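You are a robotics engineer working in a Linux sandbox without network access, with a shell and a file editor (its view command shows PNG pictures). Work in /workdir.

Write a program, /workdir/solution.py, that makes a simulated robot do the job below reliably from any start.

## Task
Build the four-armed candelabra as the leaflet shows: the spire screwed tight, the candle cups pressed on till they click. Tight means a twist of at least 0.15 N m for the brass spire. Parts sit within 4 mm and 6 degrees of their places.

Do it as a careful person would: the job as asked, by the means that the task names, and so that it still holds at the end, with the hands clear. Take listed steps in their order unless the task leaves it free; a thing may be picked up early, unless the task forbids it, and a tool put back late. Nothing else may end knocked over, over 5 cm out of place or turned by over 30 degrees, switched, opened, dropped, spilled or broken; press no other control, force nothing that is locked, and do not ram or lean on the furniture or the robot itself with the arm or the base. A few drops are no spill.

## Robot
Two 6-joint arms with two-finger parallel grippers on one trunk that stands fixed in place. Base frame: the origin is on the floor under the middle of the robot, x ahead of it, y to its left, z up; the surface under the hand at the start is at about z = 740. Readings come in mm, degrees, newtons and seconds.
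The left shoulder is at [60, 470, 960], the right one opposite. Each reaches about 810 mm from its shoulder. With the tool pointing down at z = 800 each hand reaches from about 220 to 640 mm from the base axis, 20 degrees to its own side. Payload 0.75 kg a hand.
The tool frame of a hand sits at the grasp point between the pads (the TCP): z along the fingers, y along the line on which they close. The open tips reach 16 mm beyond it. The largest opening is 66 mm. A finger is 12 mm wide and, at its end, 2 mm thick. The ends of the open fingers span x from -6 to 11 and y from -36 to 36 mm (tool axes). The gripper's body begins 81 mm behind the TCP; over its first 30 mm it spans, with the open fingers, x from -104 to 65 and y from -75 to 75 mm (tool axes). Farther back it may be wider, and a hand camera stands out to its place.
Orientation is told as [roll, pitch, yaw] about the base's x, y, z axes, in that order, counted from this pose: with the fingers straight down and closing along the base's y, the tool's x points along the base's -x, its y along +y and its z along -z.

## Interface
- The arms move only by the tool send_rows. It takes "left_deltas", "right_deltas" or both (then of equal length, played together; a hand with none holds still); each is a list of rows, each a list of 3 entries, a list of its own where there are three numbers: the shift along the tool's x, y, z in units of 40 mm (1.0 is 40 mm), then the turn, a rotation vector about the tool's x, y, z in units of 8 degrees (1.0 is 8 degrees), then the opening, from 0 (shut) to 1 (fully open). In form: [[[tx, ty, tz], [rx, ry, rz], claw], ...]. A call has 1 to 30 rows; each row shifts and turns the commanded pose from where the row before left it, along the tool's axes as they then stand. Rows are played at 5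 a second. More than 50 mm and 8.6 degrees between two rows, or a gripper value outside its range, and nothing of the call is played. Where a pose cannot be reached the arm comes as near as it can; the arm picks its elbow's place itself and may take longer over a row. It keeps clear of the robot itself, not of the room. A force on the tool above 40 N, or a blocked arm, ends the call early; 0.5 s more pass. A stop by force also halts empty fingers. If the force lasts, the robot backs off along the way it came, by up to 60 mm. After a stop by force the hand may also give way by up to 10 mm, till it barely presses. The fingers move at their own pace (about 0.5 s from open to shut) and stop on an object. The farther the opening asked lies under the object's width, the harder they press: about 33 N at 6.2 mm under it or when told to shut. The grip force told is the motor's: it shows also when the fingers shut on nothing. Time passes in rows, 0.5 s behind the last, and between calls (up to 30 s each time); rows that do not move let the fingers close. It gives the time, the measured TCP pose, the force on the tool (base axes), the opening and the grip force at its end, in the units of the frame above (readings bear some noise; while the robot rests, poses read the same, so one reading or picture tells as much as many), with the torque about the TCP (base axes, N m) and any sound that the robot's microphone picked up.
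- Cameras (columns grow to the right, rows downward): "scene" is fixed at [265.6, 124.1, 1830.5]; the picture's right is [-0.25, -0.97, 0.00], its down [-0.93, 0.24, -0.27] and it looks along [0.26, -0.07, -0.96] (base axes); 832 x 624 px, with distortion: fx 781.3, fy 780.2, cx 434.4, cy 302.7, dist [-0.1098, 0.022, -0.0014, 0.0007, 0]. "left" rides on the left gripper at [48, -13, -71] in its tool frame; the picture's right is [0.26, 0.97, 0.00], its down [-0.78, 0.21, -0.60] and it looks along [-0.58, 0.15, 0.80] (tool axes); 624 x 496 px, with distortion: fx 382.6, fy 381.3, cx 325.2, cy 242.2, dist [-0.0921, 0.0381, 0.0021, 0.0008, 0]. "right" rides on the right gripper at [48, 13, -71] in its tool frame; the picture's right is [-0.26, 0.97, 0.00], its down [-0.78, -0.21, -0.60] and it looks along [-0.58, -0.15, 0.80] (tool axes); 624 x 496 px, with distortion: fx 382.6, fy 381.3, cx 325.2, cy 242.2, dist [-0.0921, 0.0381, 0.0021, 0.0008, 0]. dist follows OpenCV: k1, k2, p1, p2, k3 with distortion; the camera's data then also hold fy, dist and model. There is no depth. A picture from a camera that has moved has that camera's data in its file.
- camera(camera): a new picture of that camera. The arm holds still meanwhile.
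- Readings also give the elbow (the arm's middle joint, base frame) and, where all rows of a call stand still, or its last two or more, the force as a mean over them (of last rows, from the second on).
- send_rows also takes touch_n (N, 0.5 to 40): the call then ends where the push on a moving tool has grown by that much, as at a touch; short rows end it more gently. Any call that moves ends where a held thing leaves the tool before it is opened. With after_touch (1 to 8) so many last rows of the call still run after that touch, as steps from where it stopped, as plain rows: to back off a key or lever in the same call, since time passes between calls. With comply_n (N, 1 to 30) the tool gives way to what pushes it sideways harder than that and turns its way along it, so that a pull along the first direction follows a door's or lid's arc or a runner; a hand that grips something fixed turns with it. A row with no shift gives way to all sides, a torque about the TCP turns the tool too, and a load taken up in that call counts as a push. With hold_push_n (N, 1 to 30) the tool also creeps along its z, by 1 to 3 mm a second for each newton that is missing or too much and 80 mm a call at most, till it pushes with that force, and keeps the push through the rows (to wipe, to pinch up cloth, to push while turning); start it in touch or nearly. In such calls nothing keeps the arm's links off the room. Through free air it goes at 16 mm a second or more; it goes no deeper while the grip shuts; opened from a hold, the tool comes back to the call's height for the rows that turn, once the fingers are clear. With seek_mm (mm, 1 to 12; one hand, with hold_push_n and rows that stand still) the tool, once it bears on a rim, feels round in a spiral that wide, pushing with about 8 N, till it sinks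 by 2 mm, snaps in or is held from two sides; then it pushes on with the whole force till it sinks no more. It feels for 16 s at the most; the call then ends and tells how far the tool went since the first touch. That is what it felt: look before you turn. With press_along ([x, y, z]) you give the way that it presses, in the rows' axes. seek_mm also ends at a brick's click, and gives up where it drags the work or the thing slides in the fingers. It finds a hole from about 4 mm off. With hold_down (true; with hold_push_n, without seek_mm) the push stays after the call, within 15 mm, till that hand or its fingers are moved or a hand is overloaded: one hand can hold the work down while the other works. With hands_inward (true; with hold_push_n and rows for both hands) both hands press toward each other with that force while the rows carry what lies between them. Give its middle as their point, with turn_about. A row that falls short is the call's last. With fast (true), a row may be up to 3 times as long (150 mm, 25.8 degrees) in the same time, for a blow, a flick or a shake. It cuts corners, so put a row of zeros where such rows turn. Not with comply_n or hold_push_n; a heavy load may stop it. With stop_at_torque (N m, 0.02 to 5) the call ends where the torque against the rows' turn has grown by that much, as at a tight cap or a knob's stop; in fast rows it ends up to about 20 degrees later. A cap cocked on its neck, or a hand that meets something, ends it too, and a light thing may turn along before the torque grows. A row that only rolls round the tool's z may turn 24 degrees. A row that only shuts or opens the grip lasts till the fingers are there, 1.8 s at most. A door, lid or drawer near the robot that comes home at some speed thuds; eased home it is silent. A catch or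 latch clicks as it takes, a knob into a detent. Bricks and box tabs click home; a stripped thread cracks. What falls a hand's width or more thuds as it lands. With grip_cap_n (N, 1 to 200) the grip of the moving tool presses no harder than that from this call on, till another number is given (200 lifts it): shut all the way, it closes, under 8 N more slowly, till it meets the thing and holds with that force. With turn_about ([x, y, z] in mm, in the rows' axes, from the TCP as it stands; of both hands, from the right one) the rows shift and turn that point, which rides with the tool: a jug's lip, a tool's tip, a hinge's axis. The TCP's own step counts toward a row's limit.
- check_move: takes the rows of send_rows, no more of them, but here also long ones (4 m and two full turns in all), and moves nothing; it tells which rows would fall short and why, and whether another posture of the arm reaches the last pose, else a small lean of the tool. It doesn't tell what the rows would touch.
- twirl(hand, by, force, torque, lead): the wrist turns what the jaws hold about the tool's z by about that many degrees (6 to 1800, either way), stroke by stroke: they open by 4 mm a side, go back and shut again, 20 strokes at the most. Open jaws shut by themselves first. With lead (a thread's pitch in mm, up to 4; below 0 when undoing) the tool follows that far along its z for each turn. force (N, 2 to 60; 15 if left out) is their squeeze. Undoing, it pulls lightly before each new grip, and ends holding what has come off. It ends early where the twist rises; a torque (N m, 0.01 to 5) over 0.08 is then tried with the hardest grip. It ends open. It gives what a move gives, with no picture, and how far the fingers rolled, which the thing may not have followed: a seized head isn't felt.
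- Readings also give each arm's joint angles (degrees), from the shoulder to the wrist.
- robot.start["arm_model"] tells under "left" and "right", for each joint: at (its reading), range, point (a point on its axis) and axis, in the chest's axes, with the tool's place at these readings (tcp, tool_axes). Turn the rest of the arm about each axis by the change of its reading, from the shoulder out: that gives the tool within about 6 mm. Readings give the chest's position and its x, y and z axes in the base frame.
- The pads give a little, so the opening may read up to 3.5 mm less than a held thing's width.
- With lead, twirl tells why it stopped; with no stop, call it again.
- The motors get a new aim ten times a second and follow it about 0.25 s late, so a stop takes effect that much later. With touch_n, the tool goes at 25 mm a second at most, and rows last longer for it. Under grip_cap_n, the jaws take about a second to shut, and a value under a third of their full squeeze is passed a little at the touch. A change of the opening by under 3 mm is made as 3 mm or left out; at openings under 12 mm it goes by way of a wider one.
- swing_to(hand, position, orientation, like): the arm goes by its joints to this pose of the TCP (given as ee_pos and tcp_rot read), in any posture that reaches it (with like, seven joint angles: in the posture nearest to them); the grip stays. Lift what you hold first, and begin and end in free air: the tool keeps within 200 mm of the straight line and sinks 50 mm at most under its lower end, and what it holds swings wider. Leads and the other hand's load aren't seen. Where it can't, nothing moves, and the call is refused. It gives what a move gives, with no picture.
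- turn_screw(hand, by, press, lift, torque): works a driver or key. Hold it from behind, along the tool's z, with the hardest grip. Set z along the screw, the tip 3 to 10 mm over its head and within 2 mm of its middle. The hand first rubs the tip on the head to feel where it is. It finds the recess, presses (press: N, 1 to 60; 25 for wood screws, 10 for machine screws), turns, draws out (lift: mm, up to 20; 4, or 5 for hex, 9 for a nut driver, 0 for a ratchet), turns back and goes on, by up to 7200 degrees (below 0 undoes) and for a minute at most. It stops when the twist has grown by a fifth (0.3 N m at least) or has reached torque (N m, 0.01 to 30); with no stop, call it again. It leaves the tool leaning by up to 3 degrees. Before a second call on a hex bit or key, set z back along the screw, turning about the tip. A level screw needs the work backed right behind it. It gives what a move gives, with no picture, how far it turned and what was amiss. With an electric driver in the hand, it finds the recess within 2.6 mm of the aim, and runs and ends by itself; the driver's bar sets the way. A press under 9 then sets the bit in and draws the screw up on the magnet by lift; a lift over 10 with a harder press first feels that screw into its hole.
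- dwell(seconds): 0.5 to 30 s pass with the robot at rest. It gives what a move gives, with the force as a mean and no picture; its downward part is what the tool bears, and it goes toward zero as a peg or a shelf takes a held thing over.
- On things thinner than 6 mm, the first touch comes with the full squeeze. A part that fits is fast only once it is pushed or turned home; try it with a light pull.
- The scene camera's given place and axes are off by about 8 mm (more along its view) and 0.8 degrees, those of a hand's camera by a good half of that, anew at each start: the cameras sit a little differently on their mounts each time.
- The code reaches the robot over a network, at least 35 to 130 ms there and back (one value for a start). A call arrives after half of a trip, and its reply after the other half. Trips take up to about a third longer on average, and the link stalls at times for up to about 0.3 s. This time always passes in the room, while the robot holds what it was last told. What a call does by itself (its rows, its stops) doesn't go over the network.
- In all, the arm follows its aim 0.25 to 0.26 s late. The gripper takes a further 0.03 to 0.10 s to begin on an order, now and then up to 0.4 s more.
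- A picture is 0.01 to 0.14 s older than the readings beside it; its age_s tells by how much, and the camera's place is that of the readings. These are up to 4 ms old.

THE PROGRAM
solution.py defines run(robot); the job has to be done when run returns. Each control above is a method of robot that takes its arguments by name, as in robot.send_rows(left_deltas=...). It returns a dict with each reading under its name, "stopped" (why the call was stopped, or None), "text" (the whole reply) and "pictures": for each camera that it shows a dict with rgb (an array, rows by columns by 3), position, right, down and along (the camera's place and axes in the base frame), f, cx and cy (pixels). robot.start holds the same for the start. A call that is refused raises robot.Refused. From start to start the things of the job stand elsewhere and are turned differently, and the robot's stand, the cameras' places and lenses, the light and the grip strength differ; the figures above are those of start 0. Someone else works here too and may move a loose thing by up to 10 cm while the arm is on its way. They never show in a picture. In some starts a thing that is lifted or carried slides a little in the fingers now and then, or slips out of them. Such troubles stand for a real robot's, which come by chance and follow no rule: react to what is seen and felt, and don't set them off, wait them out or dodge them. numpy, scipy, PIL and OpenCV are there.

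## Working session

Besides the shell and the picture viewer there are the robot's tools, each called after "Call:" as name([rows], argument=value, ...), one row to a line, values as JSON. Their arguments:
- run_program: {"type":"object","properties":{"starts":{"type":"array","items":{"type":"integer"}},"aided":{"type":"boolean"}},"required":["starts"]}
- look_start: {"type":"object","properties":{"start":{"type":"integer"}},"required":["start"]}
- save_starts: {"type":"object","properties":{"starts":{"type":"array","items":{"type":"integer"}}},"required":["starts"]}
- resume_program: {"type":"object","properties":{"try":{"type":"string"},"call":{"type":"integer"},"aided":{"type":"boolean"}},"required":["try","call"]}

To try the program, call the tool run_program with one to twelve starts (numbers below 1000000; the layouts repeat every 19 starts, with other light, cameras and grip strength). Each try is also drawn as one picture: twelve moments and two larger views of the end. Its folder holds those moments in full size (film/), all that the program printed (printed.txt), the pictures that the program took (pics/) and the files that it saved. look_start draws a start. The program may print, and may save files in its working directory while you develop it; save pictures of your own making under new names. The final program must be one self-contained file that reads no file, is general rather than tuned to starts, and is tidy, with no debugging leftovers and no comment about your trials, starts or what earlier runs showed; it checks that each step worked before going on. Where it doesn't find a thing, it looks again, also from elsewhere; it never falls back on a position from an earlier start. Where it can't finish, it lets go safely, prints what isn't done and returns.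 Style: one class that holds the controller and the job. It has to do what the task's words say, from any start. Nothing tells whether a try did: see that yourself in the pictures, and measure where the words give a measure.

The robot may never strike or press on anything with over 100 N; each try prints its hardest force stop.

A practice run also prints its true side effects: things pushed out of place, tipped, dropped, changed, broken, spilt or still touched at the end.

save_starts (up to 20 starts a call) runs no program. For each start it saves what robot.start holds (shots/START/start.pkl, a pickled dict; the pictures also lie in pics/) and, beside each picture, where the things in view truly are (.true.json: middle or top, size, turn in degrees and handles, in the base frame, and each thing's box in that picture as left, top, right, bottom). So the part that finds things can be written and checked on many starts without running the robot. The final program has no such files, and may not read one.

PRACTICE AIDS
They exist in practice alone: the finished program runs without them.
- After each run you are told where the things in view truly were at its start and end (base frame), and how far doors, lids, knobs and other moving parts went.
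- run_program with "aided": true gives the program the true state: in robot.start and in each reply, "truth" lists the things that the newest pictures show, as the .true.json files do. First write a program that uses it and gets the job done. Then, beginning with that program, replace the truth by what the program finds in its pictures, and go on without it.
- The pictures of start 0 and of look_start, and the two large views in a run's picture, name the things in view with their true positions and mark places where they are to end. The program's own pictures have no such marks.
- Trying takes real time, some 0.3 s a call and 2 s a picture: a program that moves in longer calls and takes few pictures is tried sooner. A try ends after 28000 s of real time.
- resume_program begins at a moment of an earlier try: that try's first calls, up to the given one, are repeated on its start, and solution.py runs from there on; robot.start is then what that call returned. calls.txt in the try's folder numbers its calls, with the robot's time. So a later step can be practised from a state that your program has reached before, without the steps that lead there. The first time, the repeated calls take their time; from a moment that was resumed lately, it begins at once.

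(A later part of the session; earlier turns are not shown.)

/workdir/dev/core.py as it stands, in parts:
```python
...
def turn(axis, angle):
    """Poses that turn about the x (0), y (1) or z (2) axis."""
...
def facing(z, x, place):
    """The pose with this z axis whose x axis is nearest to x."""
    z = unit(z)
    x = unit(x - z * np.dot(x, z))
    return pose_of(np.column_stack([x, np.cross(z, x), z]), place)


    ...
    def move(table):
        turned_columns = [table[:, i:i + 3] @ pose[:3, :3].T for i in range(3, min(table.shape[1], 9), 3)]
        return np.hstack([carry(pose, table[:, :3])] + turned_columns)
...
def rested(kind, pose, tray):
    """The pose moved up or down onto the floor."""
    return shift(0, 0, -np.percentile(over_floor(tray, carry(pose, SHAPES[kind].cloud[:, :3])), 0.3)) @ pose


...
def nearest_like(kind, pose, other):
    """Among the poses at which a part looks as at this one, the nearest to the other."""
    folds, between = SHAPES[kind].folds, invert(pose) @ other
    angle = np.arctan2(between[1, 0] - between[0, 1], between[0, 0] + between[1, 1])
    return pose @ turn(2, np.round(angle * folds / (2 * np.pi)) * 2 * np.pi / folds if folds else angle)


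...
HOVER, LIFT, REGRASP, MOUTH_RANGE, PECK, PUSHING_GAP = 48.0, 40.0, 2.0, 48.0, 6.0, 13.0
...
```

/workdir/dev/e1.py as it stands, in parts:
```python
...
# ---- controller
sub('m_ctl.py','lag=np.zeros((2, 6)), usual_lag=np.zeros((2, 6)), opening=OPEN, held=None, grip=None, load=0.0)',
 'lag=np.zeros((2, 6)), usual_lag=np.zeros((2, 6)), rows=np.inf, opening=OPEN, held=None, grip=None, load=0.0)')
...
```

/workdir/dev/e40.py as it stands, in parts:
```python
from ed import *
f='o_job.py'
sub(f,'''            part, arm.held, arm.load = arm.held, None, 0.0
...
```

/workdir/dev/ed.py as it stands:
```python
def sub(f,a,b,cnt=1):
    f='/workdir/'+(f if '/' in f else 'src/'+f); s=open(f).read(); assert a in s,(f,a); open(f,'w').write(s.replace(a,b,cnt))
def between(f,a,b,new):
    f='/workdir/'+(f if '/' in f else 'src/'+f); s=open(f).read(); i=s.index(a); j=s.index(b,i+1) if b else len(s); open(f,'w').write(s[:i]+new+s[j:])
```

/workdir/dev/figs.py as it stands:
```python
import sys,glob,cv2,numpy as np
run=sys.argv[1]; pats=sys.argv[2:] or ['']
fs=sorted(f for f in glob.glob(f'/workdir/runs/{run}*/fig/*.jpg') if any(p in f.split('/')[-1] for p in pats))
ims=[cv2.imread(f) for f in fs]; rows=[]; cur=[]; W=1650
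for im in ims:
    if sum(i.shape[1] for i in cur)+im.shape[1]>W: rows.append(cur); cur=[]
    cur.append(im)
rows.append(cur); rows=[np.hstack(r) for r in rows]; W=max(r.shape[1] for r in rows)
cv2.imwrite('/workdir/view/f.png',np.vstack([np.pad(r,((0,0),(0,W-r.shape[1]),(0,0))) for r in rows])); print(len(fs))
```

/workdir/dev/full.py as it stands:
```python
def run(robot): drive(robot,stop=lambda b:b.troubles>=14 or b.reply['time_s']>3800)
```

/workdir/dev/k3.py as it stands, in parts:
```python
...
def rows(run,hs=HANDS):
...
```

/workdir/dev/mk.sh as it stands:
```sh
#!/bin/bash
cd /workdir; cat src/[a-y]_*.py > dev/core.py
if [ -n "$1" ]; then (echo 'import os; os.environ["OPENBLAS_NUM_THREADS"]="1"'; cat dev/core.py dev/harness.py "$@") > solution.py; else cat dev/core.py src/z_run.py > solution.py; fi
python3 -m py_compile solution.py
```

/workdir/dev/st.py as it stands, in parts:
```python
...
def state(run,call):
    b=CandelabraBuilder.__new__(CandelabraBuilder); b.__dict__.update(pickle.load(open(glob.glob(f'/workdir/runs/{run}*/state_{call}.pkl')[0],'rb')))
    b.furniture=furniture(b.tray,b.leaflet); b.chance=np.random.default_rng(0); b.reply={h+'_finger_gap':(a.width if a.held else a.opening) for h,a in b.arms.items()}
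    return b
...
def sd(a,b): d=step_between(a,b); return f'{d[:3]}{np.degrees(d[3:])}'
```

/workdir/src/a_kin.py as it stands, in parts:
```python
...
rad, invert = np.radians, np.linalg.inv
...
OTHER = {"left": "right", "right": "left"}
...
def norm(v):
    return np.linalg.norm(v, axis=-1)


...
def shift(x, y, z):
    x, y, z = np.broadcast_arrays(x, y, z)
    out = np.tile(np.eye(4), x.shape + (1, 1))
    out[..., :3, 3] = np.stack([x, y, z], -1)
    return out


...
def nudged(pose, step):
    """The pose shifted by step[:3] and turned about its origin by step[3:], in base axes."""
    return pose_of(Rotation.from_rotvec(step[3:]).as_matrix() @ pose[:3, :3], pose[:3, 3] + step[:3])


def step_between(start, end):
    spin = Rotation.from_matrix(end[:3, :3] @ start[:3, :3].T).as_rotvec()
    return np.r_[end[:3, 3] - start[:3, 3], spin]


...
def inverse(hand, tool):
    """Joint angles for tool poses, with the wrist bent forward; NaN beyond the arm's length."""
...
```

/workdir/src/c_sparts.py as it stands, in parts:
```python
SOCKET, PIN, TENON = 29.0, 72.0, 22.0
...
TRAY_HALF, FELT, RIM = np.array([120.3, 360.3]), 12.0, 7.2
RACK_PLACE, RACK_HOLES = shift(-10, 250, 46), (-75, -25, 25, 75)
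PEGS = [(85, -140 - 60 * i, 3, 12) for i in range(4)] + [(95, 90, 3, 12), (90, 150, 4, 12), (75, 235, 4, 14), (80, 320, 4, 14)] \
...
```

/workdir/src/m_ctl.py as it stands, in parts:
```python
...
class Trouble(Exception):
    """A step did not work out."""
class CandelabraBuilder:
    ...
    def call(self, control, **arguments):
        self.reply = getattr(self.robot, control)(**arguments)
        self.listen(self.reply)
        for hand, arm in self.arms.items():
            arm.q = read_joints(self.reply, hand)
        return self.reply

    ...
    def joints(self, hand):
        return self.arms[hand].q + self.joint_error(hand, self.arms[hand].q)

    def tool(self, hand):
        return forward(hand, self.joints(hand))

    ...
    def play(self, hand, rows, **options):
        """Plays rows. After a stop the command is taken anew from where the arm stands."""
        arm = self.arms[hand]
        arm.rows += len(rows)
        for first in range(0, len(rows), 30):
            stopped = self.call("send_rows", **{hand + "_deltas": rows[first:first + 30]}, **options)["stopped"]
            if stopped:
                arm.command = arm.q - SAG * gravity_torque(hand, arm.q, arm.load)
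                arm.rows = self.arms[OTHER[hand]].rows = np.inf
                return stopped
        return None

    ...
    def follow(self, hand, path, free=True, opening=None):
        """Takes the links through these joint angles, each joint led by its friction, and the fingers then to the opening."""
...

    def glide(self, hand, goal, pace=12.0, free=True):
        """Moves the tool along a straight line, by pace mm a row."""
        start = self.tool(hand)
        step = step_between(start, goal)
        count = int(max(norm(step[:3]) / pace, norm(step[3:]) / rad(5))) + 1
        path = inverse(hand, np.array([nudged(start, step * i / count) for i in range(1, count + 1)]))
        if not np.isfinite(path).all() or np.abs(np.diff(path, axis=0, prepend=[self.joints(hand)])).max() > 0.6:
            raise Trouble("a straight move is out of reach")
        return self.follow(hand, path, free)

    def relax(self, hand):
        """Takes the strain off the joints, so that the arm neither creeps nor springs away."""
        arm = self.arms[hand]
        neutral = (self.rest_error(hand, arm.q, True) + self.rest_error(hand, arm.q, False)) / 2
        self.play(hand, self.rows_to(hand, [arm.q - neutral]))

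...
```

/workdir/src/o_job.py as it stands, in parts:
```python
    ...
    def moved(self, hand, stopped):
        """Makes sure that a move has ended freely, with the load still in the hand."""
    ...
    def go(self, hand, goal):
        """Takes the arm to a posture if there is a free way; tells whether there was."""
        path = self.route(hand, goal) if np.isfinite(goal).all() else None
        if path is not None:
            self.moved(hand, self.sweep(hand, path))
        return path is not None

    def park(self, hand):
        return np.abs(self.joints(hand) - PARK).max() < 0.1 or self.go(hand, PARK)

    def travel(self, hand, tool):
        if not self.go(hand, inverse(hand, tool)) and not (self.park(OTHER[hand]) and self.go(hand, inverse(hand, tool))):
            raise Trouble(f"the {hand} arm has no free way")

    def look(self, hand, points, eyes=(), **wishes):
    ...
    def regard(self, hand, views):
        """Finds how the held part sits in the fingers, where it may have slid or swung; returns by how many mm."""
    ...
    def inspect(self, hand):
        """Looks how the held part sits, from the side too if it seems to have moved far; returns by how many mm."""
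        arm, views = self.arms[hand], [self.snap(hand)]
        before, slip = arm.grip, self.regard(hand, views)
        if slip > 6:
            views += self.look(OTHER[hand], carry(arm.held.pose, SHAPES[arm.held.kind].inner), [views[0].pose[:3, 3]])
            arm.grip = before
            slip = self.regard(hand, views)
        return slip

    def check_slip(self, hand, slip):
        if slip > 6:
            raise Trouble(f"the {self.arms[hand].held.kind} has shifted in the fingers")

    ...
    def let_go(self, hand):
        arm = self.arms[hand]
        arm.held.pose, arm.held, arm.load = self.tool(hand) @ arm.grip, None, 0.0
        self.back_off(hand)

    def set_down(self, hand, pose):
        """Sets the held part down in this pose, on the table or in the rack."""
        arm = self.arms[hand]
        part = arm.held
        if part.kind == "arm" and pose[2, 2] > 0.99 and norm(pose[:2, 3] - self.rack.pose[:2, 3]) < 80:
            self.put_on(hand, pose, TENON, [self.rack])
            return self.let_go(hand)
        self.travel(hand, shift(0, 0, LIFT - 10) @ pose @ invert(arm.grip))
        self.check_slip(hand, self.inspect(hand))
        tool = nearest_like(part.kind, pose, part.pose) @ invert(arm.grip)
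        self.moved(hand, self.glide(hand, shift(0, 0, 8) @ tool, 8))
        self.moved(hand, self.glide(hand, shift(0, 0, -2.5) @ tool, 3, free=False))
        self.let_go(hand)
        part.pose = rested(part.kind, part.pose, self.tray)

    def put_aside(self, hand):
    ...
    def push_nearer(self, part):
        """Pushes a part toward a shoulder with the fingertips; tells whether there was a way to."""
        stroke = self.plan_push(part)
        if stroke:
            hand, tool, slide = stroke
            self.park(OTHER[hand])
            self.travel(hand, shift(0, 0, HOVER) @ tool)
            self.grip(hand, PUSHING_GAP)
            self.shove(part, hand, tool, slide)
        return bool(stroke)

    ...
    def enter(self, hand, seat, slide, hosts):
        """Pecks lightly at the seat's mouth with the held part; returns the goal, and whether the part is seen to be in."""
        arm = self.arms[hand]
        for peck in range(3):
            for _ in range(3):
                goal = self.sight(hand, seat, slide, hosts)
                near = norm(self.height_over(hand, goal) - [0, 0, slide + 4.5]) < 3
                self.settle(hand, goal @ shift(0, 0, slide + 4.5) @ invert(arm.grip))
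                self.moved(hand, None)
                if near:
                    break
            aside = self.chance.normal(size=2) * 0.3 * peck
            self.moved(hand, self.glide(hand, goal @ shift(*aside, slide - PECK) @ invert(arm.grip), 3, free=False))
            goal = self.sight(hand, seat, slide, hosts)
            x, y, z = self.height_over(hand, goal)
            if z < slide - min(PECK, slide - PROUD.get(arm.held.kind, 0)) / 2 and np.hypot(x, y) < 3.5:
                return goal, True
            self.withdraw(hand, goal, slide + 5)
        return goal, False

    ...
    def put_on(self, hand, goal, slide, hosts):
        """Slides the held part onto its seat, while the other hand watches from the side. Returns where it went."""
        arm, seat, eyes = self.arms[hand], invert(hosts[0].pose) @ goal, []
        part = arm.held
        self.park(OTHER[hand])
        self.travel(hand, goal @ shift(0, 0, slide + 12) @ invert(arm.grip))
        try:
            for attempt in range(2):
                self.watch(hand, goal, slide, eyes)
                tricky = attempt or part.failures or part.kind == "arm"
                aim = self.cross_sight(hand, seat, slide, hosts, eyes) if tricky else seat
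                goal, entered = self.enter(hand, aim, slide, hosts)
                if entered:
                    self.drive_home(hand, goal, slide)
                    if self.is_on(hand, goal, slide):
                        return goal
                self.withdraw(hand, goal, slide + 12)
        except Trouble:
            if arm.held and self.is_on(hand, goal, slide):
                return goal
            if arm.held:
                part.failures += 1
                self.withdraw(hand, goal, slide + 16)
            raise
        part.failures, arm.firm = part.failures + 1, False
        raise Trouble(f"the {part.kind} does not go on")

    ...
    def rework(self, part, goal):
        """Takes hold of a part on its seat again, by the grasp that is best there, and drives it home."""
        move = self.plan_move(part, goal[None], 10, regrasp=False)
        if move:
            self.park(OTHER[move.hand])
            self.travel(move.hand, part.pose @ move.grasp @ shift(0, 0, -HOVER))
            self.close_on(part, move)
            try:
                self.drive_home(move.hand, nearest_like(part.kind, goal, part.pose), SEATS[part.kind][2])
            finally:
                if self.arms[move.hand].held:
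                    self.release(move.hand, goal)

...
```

```bash
cd /workdir; show(){ awk -F'[][]' -v a=$2 -v b=$3 '$2>=a && $2<=b' runs/037_start$1/log.txt | grep -v "  work sup\|   held " | sed -e 's/sight seat \([0-9.\/]*\).*held \([0-9.\/]*\).* at/sight \1 \2 at/' | cut -c1-150; echo ----; }; show 75 225 290; show 89 260 320; show 93 556 720
```

```text
[226] take spire [289. 140. 739.] left tilt 1 at [ 0. -0. 20.] w 22.2 score -0.5 seat t=689
[232]   refit spire [0.7, 0.65, 0.78] [-2.3 -2.1  4.6][ 1.  -1.7  0. ] low 4.8
[235]   refit spire [0.54, 0.6, 0.86] [-0.2 -0.1  0.1][-0.4  0.5 -0. ] low 4.9
[238]   gripped 22.8
[245]   sight 0.29/322 0.24/247 at [-2.   2.  11.3]
[249]   sight 0.29/322 0.26/247 at [-0.4  0.4  4.7]
[252]   sight 0.31/293 0.23/245 at [-0.1 -1.4 -2.9]
[252]   WITHDRAW 17
[255]   sight 0.28/331 0.25/253 at [ 0.6 -0.9  4.9]
[259]   sight 0.29/306 0.25/246 at [-1.2  0.2 -0.4]
[259]   WITHDRAW 17
[262]   sight 0.28/330 0.25/253 at [-0.4 -0.1  3. ]
[268]   sight 0.29/305 0.24/252 at [-1.3  0.  -0.5]
[268]   WITHDRAW 17
[269]   NOT ENTERED
[269]   WITHDRAW 24
[273]   sight 0.26/358 0.34/366 at [ 0.3 -0.3 14.3]
[276]   sight 0.30/371 0.20/253 at [-0.1  0.1 17.1]
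[276]   CROSS [ 0.7  0.4 -0.2] angle 72 dist [172.9 171.2]
[278]   sight 0.29/377 0.23/260 at [-0.6 -0.2 17.6]
[281]   sight 0.30/332 0.22/260 at [-1.   0.6  4.6]
[285]   sight 0.31/299 0.21/259 at [-0.4  0.4 -3.6]
[285]   ENTERED
[286]   slide 12 [-0.4  0.4  8.4] [-0.1  0.1  6.1]
[288]   HOME [ 0.4 -0.4  5.7]
----
[261] take spire [ 336. -301.  741.] right tilt 1 at [ 0.  0. 20.] w 22.2 score -0.9 seat t=816
[266]   refit spire [0.45, 0.45, 0.55] [-1.4  0.4  1.3][ 0.1 -0.9  0. ] low 1.2
[270]   gripped 22.6
[277]   sight 0.26/322 0.40/326 at [-2.3  1.1 10.6]
[280]   sight 0.27/312 0.40/337 at [-0.5 -0.5  4.5]
[283]   sight 0.29/284 0.39/344 at [-0.9 -1.6 -0.4]
[283]   WITHDRAW 17
[286]   sight 0.28/309 0.41/337 at [-1.3 -0.6  4.3]
[291]   sight 0.30/276 0.40/348 at [-0.8  0.8 -0.3]
[291]   WITHDRAW 17
[294]   sight 0.28/307 0.41/337 at [-1.4  1.1  5.5]
[300]   sight 0.28/285 0.39/348 at [-1.4 -1.  -0.4]
[300]   WITHDRAW 17
[301]   NOT ENTERED
[301]   WITHDRAW 24
[305]   sight 0.28/374 0.32/270 at [-3.9 -1.  14.2]
[308]   sight 0.29/370 0.31/269 at [-3.6 -1.2 14.2]
[308]   CROSS [ 0.1 -0.1  0. ] angle 0 dist [173.4 173.3]
[310]   sight 0.29/373 0.30/272 at [-3.9 -1.2 14. ]
[315]   sight 0.32/319 0.33/270 at [ 0.7 -0.1  6.5]
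----
[556]   sight 0.25/181 0.30/432 at [-0.6  0.3 -4.7]
[556]   ENTERED
[558]   slide 22.0 [-0.6  0.3 17.3] [-1.3  0.1  9.7] [-1.6  0.3  1.6]
[560]   HOME [0.2 0.7 0.8]
[560]   let go gap 13.8
[565]   SEATED arm 0.7 sup 0.26/462 fill 0.99 [ 0.8 -0.1 -0.7][-0.   1.3 -0.9]
[565] take arm [518. 355. 754.] left tilt 47 at [72. 10. 21.] w 16.8 score -3.8 rest t=1396
[572]   refit arm [0.88, 0.88, 0.87] [ 0.1 -0.7 -1.8][-1.3 -0.8  0.1] low 0.0
[575]   refit arm [0.83, 0.82, 0.87] [-0.1 -0.1  0. ][0.1 0.1 0.1] low 0.1
[579]   gripped 14.4
[581]   set down [523. 252. 786.] tool 69 lean 0
[586]   sight 0.44/253 0.38/444 at [-1.4  0.5 10.3]
[589]   sight 0.28/268 0.35/416 at [ 1.6  0.5 10.2]
[589]   CROSS [ 2.8  0.8 -2.1] angle 70 dist [383.5 294.1]
[591]   sight 0.26/273 0.35/412 at [-0.8 -0.3 12.1]
[596]   sight 0.27/270 0.35/410 at [-0.1 -0.2  5. ]
[599]   sight 0.26/291 0.36/406 at [ 0.6 -0.3  2.7]
[599]   WITHDRAW 27.0
[602]   sight 0.26/284 0.35/416 at [-0.8  0.8  4.4]
[605]   sight 0.26/290 0.35/402 at [ 3.  -0.3  2.3]
[605]   WITHDRAW 27.0
[608]   sight 0.26/291 0.35/414 at [4.  1.6 2.3]
[611]   sight 0.26/276 0.35/409 at [ 0.9 -0.5  3.8]
[614]   sight 0.25/321 0.34/404 at [-1.1  0.2 -5. ]
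[614]   ENTERED
[616]   slide 22.0 [-1.1  0.2 17. ] [-1.8 -0.4  9.8] [-1.6 -0.5  2.4]
[618]   HOME [-0.8 -0.4  1.8]
[618]   let go gap 13.8
[621] take arm [525. 253. 785.] left tilt 9 at [69. -2. 19.] w 16.1 score -0.6 seat t=1547
[627]   refit arm [0.76, 0.76, 0.9] [-0.9  0.7 -1.7][0.5 2.7 0.3] low 10.9
[629]   refit arm [0.74, 0.75, 0.79] [-0.2 -0.2  0.4][0.2 0.6 0.1] low 11.6
[633]   gripped 14.7
[640]   sight 0.22/244 0.35/256 at [ 0.7  2.4 10.1]
[643]   sight 0.23/213 0.32/255 at [1.1 2.8 8.9]
[643]   CROSS [-0.1  1.5  0.6] angle 20 dist [223.6 220.6]
[645]   sight 0.24/212 0.32/256 at [1.2 2.5 8. ]
[650]   sight 0.22/210 0.33/258 at [ 0.5 -2.9  3.3]
[655]   sight 0.23/212 0.33/259 at [0.8 1.3 5.2]
[659]   sight 0.23/196 0.33/250 at [-0.1 -2.2 -0.7]
[659]   WITHDRAW 27.0
[662]   sight 0.23/209 0.32/252 at [-1.  -2.8  5.9]
[666]   sight 0.22/202 0.33/251 at [1.  0.9 4.2]
[669]   sight 0.22/200 0.33/249 at [ 0.4 -1.7 -1.8]
[669]   WITHDRAW 27.0
[672]   sight 0.23/203 0.33/249 at [ 0.1 -1.9  3.9]
[677]   sight 0.22/206 0.32/251 at [-0.6 -1.2 -0.7]
[677]   WITHDRAW 27.0
[678]   NOT ENTERED
[678]   WITHDRAW 34.0
[682]   sight 0.19/219 0.39/254 at [-1.1  0.2 15.3]
[685]   sight 0.19/241 0.37/254 at [-1.5  5.7 16.2]
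[685]   CROSS [0.8 4.6 0.7] angle 60 dist [224.1 220.7]
[687]   sight 0.20/244 0.38/250 at [-2.1  3.  16. ]
[692]   sight 0.18/243 0.33/251 at [ 1.6 -2.4  3.2]
[696]   sight 0.19/240 0.33/254 at [ 0.2 -1.1  5. ]
[699]   sight 0.19/230 0.34/246 at [-0.8  0.2 -1.5]
[699]   WITHDRAW 27.0
[702]   sight 0.19/236 0.36/248 at [ 0.2 -1.7  5. ]
[709]   NOT HOME [-2.   3.3 23.3]
[709]   WITHDRAW 38.0
[710] TROUBLE the arm has shifted in the fingers | advance deliver install put_on enter enter sight sight check_slip
[710]   set down [524. 302. 785.] tool 31 lean 0
[716]   sight 0.28/169 0.38/254 at [ 0.1 -5.5  7.2]
[719]   sight 0.18/240 0.38/293 at [-1.4 -8.5  6.2]
[719]   CROSS [-1.8 -1.9 -1. ] angle 42 dist [380.3 290.6]
----
```

```bash
cd /workdir/dev && grep -n "self.park(OTHER" ../src/*.py && cat > e41.py <<'E'
from ed import *
f='o_job.py'
sub('m_ctl.py','''        """Plays rows. After a stop the command is taken anew from where the arm stands."""''','''        """Plays rows; tells why, if they end early. The command is then taken anew from where the arm stands."""''')
sub('m_ctl.py','''            stopped = self.call("send_rows", **{hand + "_deltas": rows[first:first + 30]}, **options)["stopped"]
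''','''            reply = self.call("send_rows", **{hand + "_deltas": rows[first:first + 30]}, **options)
            stopped = reply["stopped"] or "out of reach" in reply["text"] and "a row fell short"
''')
between('m_ctl.py','    def glide(self','    def relax(','''    def glide(self, hand, goal, pace=12.0, free=True, sway=0.0):
        """Moves the tool along a straight line by pace mm a row; with sway, in a level spiral that wide round the line."""
        start = self.tool(hand)
        step = step_between(start, goal)
        count = int(max(norm(step[:3]) / pace, norm(step[3:]) / rad(5))) + 1
        shares = np.linspace(0, 1, count + 1)[1:]
        reach, angle = sway * np.sin(np.pi * shares**1.3), rad(40) * np.arange(count) + self.chance.uniform(0, 2 * np.pi)
        path = inverse(hand, shift(reach * np.cos(angle), reach * np.sin(angle), 0) @ [nudged(start, step * s) for s in shares])
        if not np.isfinite(path).all() or np.abs(np.diff(path, axis=0, prepend=[self.joints(hand)])).max() > 0.6:
            raise Trouble("a straight move is out of reach")
        return self.follow(hand, path, free)

''')
sub(f,'''        if not self.go(hand, inverse(hand, tool)) and not (self.park(OTHER[hand]) and self.go(hand, inverse(hand, tool))):
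''','''        """Takes the tool to a pose, with the other arm out of the way."""
        self.park(OTHER[hand])
        if not self.go(hand, inverse(hand, tool)):
''')
sub(f,'''            slip = self.regard(hand, views)
        return slip
''','''            slip = self.regard(hand, views)
            self.park(OTHER[hand])
        return slip
''')
sub(f,'''            self.park(OTHER[hand])
            self.travel(hand, shift(0, 0, HOVER) @ tool)
''','''            self.travel(hand, shift(0, 0, HOVER) @ tool)
''')
sub(f,'''        self.park(OTHER[hand])
        self.travel(hand, goal @ shift(0, 0, slide + 12)''','''        self.travel(hand, goal @ shift(0, 0, slide + 12)''')
sub(f,'''            self.park(OTHER[move.hand])
''','')
sub(f,'''            aside = self.chance.normal(size=2) * 0.3 * peck
            self.moved(hand, self.glide(hand, goal @ shift(*aside, slide - PECK) @ invert(arm.grip), 3, free=False))
''','''            tool = goal @ shift(0, 0, slide - PECK) @ invert(arm.grip)
            self.moved(hand, self.glide(hand, tool, 0.4 if peck else 3, free=False, sway=2.0 if peck else 0))
''')
sub(f,'''        """Pecks lightly at the seat's mouth with the held part; returns the goal, and whether the part is seen to be in."""''',
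'''        """Pecks lightly at the seat's mouth with the held part, first straight and then circling.

        Returns the goal, and whether the part is seen to be in."""''')
E
python e41.py && cd .. && bash dev/mk.sh dev/full.py && sed -n 1,40p src/a_kin.py; awk -F'[][]' '$2>=925 && $2<=950' runs/037_start82/log.txt | cut -c1-150;  awk -F'[][]' '$2>=660 && $2<=700' runs/037_start77/log.txt | cut -c1-180
```

```text
../src/o_job.py:41:        if not self.go(hand, inverse(hand, tool)) and not (self.park(OTHER[hand]) and self.go(hand, inverse(hand, tool))):
../src/o_job.py:58:            self.park(OTHER[hand])
../src/o_job.py:68:            self.park(OTHER[hand])
../src/o_job.py:224:            self.park(OTHER[hand])
../src/o_job.py:310:            self.park(OTHER[hand])
../src/o_job.py:458:        self.park(OTHER[hand])
../src/o_job.py:493:            self.park(OTHER[hand])
../src/o_job.py:552:            self.park(OTHER[move.hand])
"""Builds the four-armed candelabra with two soft arms and three cameras.

The robot first calibrates its joints and cameras from its own pictures. It then finds the
parts by fitting their outlines to the pictures, and assembles them in the leaflet's order.
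Lengths are in mm, angles in radians; a pose is a 4 x 4 matrix in the base frame.
"""
from contextlib import suppress
from copy import copy
from functools import cache, partial
from itertools import product
from types import SimpleNamespace

import cv2
import numpy as np
from scipy import ndimage, sparse
from scipy.interpolate import CubicSpline
from scipy.spatial import ConvexHull, cKDTree
from scipy.spatial.transform import Rotation

rad, invert = np.radians, np.linalg.inv
HANDS = ("left", "right")
SIDE = {"left": -1, "right": 1}
OTHER = {"left": "right", "right": "left"}
UP = np.array([0.0, 0.0, 1.0])
TABLE = 740.0
OPEN = 66.0

# ---------------------------------------------------------------- poses


def unit(v):
    v = np.asarray(v, float)
    return v / np.maximum(np.linalg.norm(v, axis=-1, keepdims=True), 1e-12)


def norm(v):
    return np.linalg.norm(v, axis=-1)


def turn(axis, angle):
[927] take cup [344. 295. 747.] left tilt 47 at [-7. -1. 27.] w 27.9 score 0.3 seat t=2177
[932]   refit cup [1.1, 1.19, 0.34, 1.3] [-0.8 -0.5  3.8][ 5.2 -2.4  2. ] low 2.9
[934]   refit cup [1.17, 1.18, 0.26, 1.37] [-0.1  0.1  0. ][ 0.2 -0.1 -0.1] low 2.9
[937]   gripped 25.8
[939]   held cup gap 25.8 moved 1.5 sup 0.43/180 max 0.43  [-0.   0.2  1.2][ 0.4 -0.6  0.4]
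[939] TROUBLE the left arm has no free way | advance deliver install put_on travel
[943]   held cup gap 25.5 moved 2.8 sup 0.39/334 max 0.40  [ 0.6 -0.   0.4][ 0.   4.6 -0. ]
[943]   work sup 0.23 0.22 n 439  [-3.7 -1.4 -0.8][-0.  -0.1  0.3] slack [-1.5  1.4  0.2]
[943]   sight seat 0.25/240 [ 0.3 -0.3  0.2][ 0.4 -0.1 -0. ] held 0.39/335 [-0.   0.   0.1][-0.1  0.1 -0. ] at [ 7.   4.7 15.9]
[948]   held cup gap 25.5 moved 1.0 sup 0.28/312 max 0.31  [ 0.3 -0.2 -0.3][ 0.3  1.2 -0.1]
[948]   work sup 0.23 0.22 n 425  [-0.1  0.   0.5][-0. -0. -0.] slack [-1.6  1.2  0.5]
[948]   sight seat 0.25/252 [ 0.  -0.2  0.5][ 0.3 -0.1 -0. ] held 0.28/312 [-0.  -0.   0.1][ 0.  0. -0.] at [0.8 0.2 4.5]
[661]   held arm gap 15.4 moved 0.4 sup 0.33/271 max 0.36  [-0.1  0.   0.1][ 0.2 -0.   0.1]
[661]   work sup 0.38 0.38 n 387  [ 0.   0.3 -0.1][ 0.   0.1 -0. ] slack [-0.8  1.   0. ]
[661]   sight seat 0.33/383 [-0.4 -0.1 -0.4][-0.2 -0.5  0.1] held 0.32/319 [ 0.  -0.  -0.1][-0.2  0.  -0.1] at [-0.8  2.1  5.3]
[667]   held arm gap 15.3 moved 1.9 sup 0.36/246 max 0.36  [ 0.1  0.1 -0. ][-1.2  0.1 -0.4]
[667]   work sup 0.38 0.38 n 355  [ 0.1  0.2 -0.1][ 0.   0.1 -0. ] slack [-0.9  0.8 -0.3]
[667]   sight seat 0.31/372 [-0.3 -0.1 -0.3][-0.2 -0.5  0. ] held 0.35/291 [-0.1 -0.   0.1][ 0.  -0.2  0. ] at [-1.9  0.2 -3.8]
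[667]   ENTERED
[670]   slide 22.0 [-1.9  0.2 18.2] [-1.1 -0.6 10.5] [-1.  -0.2  4.5] [-1.1 -0.5  0.9]
[672]   held arm gap 15.3 moved 0.5 sup 0.39/203 max 0.39  [ 0.   0.1 -0.2][ 0.  -0.1 -0.4]
[672]   HOME [-1.5 -0.6  1.4]
[672]   let go gap 15.3
[675] take arm [527. 232. 792.] left tilt 60 at [ 4. -0. 21.] w 12.1 score 0.3 seat t=1697
[682]   refit arm [0.28, 0.36, 0.27] [0. 0. 0.][0. 0. 0.] low 15.4
[682] TROUBLE the arm is not where it was | advance fetch take take refit refit lose
[682] STOCK 1
[698] search 7 (0.75,) 5s missing {'arm': 1}
```

```bash
cd /workdir; awk -F'[][]' '$2>=698 && $2<=748' runs/037_start77/log.txt | cut -c1-180; python dev/figs.py 037_start77 0682_ found_arm 0667_
```

```text
[698] search 7 (0.75,) 5s missing {'arm': 1}
[732] search 15 (0.7,) 6s arm[526 232 789] missing {}
[732] take arm [526. 232. 789.] left tilt 64 at [ 4. -0. 21.] w 12.1 score 0.6 seat t=1804
[737]   refit arm [0.67, 0.67, 0.51] [ 0.4 -0.5 -0.4][-0.2 -0.  -0.7] low 11.3
[740]   gripped 12.7
[742]   held arm gap 12.7 moved 22.7 sup 0.17/36 max 0.31 SWITCH 0.31/62 [ 0.6 -0.2  0.6][-3.6 16.4 -0.9]
[745]   held arm gap 12.7 moved 2.2 sup 0.25/168 max 0.25  [ 0.5 -0.3  0.3][-0.9 -0.5 -0.6]
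3
```

View /workdir/view/f.png

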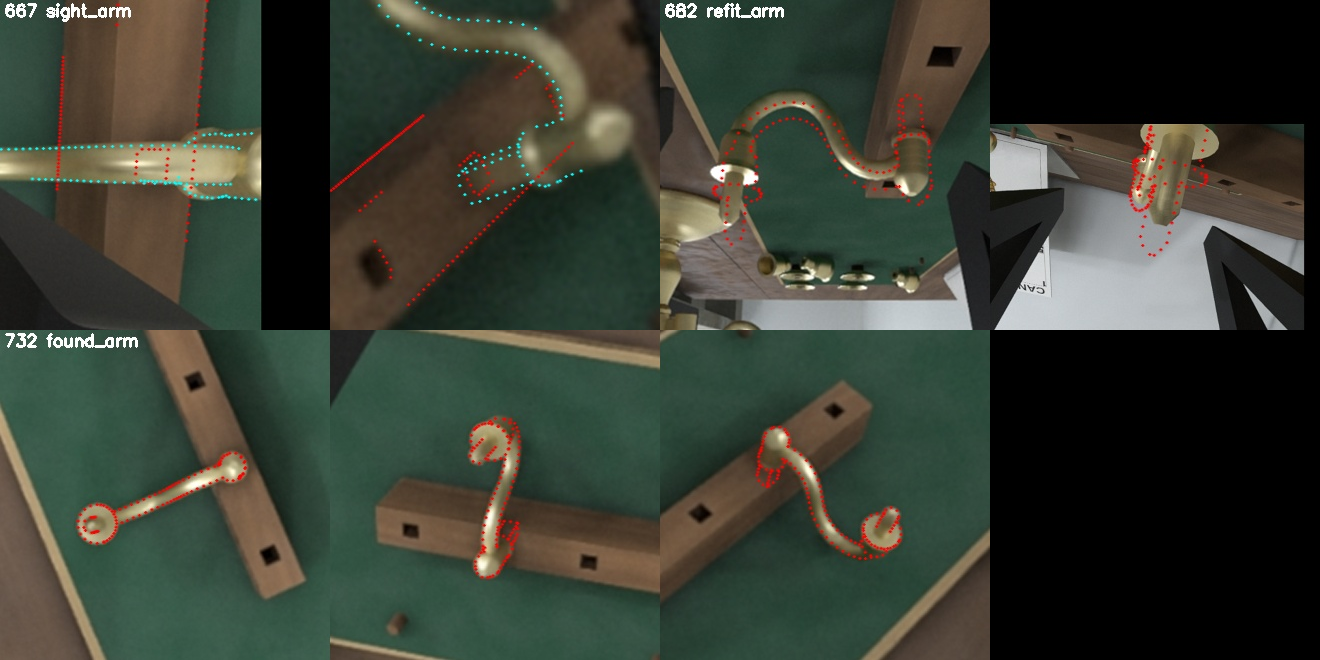

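```bash
cd /workdir/dev && cat > e42.py <<'E'
from ed import *
f='o_job.py'
sub(f,'''            self.put_on(hand, pose, TENON, [self.rack])
            return self.let_go(hand)
        self.travel(hand, shift(0, 0, LIFT - 10) @ pose @ invert(arm.grip))
        self.check_slip(hand, self.inspect(hand))
        tool = nearest_like(part.kind, pose, part.pose) @ invert(arm.grip)
        self.moved(hand, self.glide(hand, shift(0, 0, 8) @ tool, 8))
        self.moved(hand, self.glide(hand, shift(0, 0, -2.5) @ tool, 3, free=False))
        self.let_go(hand)
        part.pose = rested(part.kind, part.pose, self.tray)
''','''            pose = self.put_on(hand, pose, TENON, [self.rack]) @ turn(1, DROOP)
        else:
            self.travel(hand, shift(0, 0, LIFT - 10) @ pose @ invert(arm.grip))
            self.check_slip(hand, self.inspect(hand))
            tool = nearest_like(part.kind, pose, part.pose) @ invert(arm.grip)
            self.moved(hand, self.glide(hand, shift(0, 0, 8) @ tool, 8))
            self.moved(hand, self.glide(hand, shift(0, 0, -2.5) @ tool, 3, free=False))
            pose = rested(part.kind, self.tool(hand) @ arm.grip, self.tray)
        self.let_go(hand)
        part.pose = pose
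''')
sub('c_sparts.py','RACK_PLACE, RACK_HOLES = shift(-10, 250, 46), (-75, -25, 25, 75)','RACK_PLACE, RACK_HOLES, DROOP = shift(-10, 250, 46), (-75, -25, 25, 75), rad(2)')
E
python e42.py && cd .. && bash dev/mk.sh dev/full.py && cd dev && python - <<'E'
from st import *
b=state('037_start77',732)
for p in b.parts:
    if p.kind=='arm': print(p.pose[:3,3],sd(facing(b.tray[:3,2],p.pose[:3,0],p.pose[:3,3]),p.pose),p.pose[2,0].round(3), turn(1,DROOP)[2,0].round(3))
for r in ('037_start77','037_start78','037_start89','037_start93'):
  b=state(r,45)
  for p in b.parts:
    if p.kind=='arm' and p.pose[2,2]>.98: print(r,np.degrees(p.pose[2,0]).round(1))
E
```

```text
[302.8  13.  868.1] [0. 0. 0.][ 0.4 -1.5  0. ] -0.036 -0.035
[360.8  10.8 868.6] [0. 0. 0.][-0.3  2.1  0. ] -0.028 -0.035
[526.4 232.1 788.8] [0. 0. 0.][-0.6 -3.2 -0. ] -0.065 -0.035
[330.7 -17.1 868.4] [0. 0. 0.][ 1.1 -0.1  0. ] -0.021 -0.035
037_start77 -3.9
037_start78 -3.1
037_start89 -3.7
037_start93 -3.6
```

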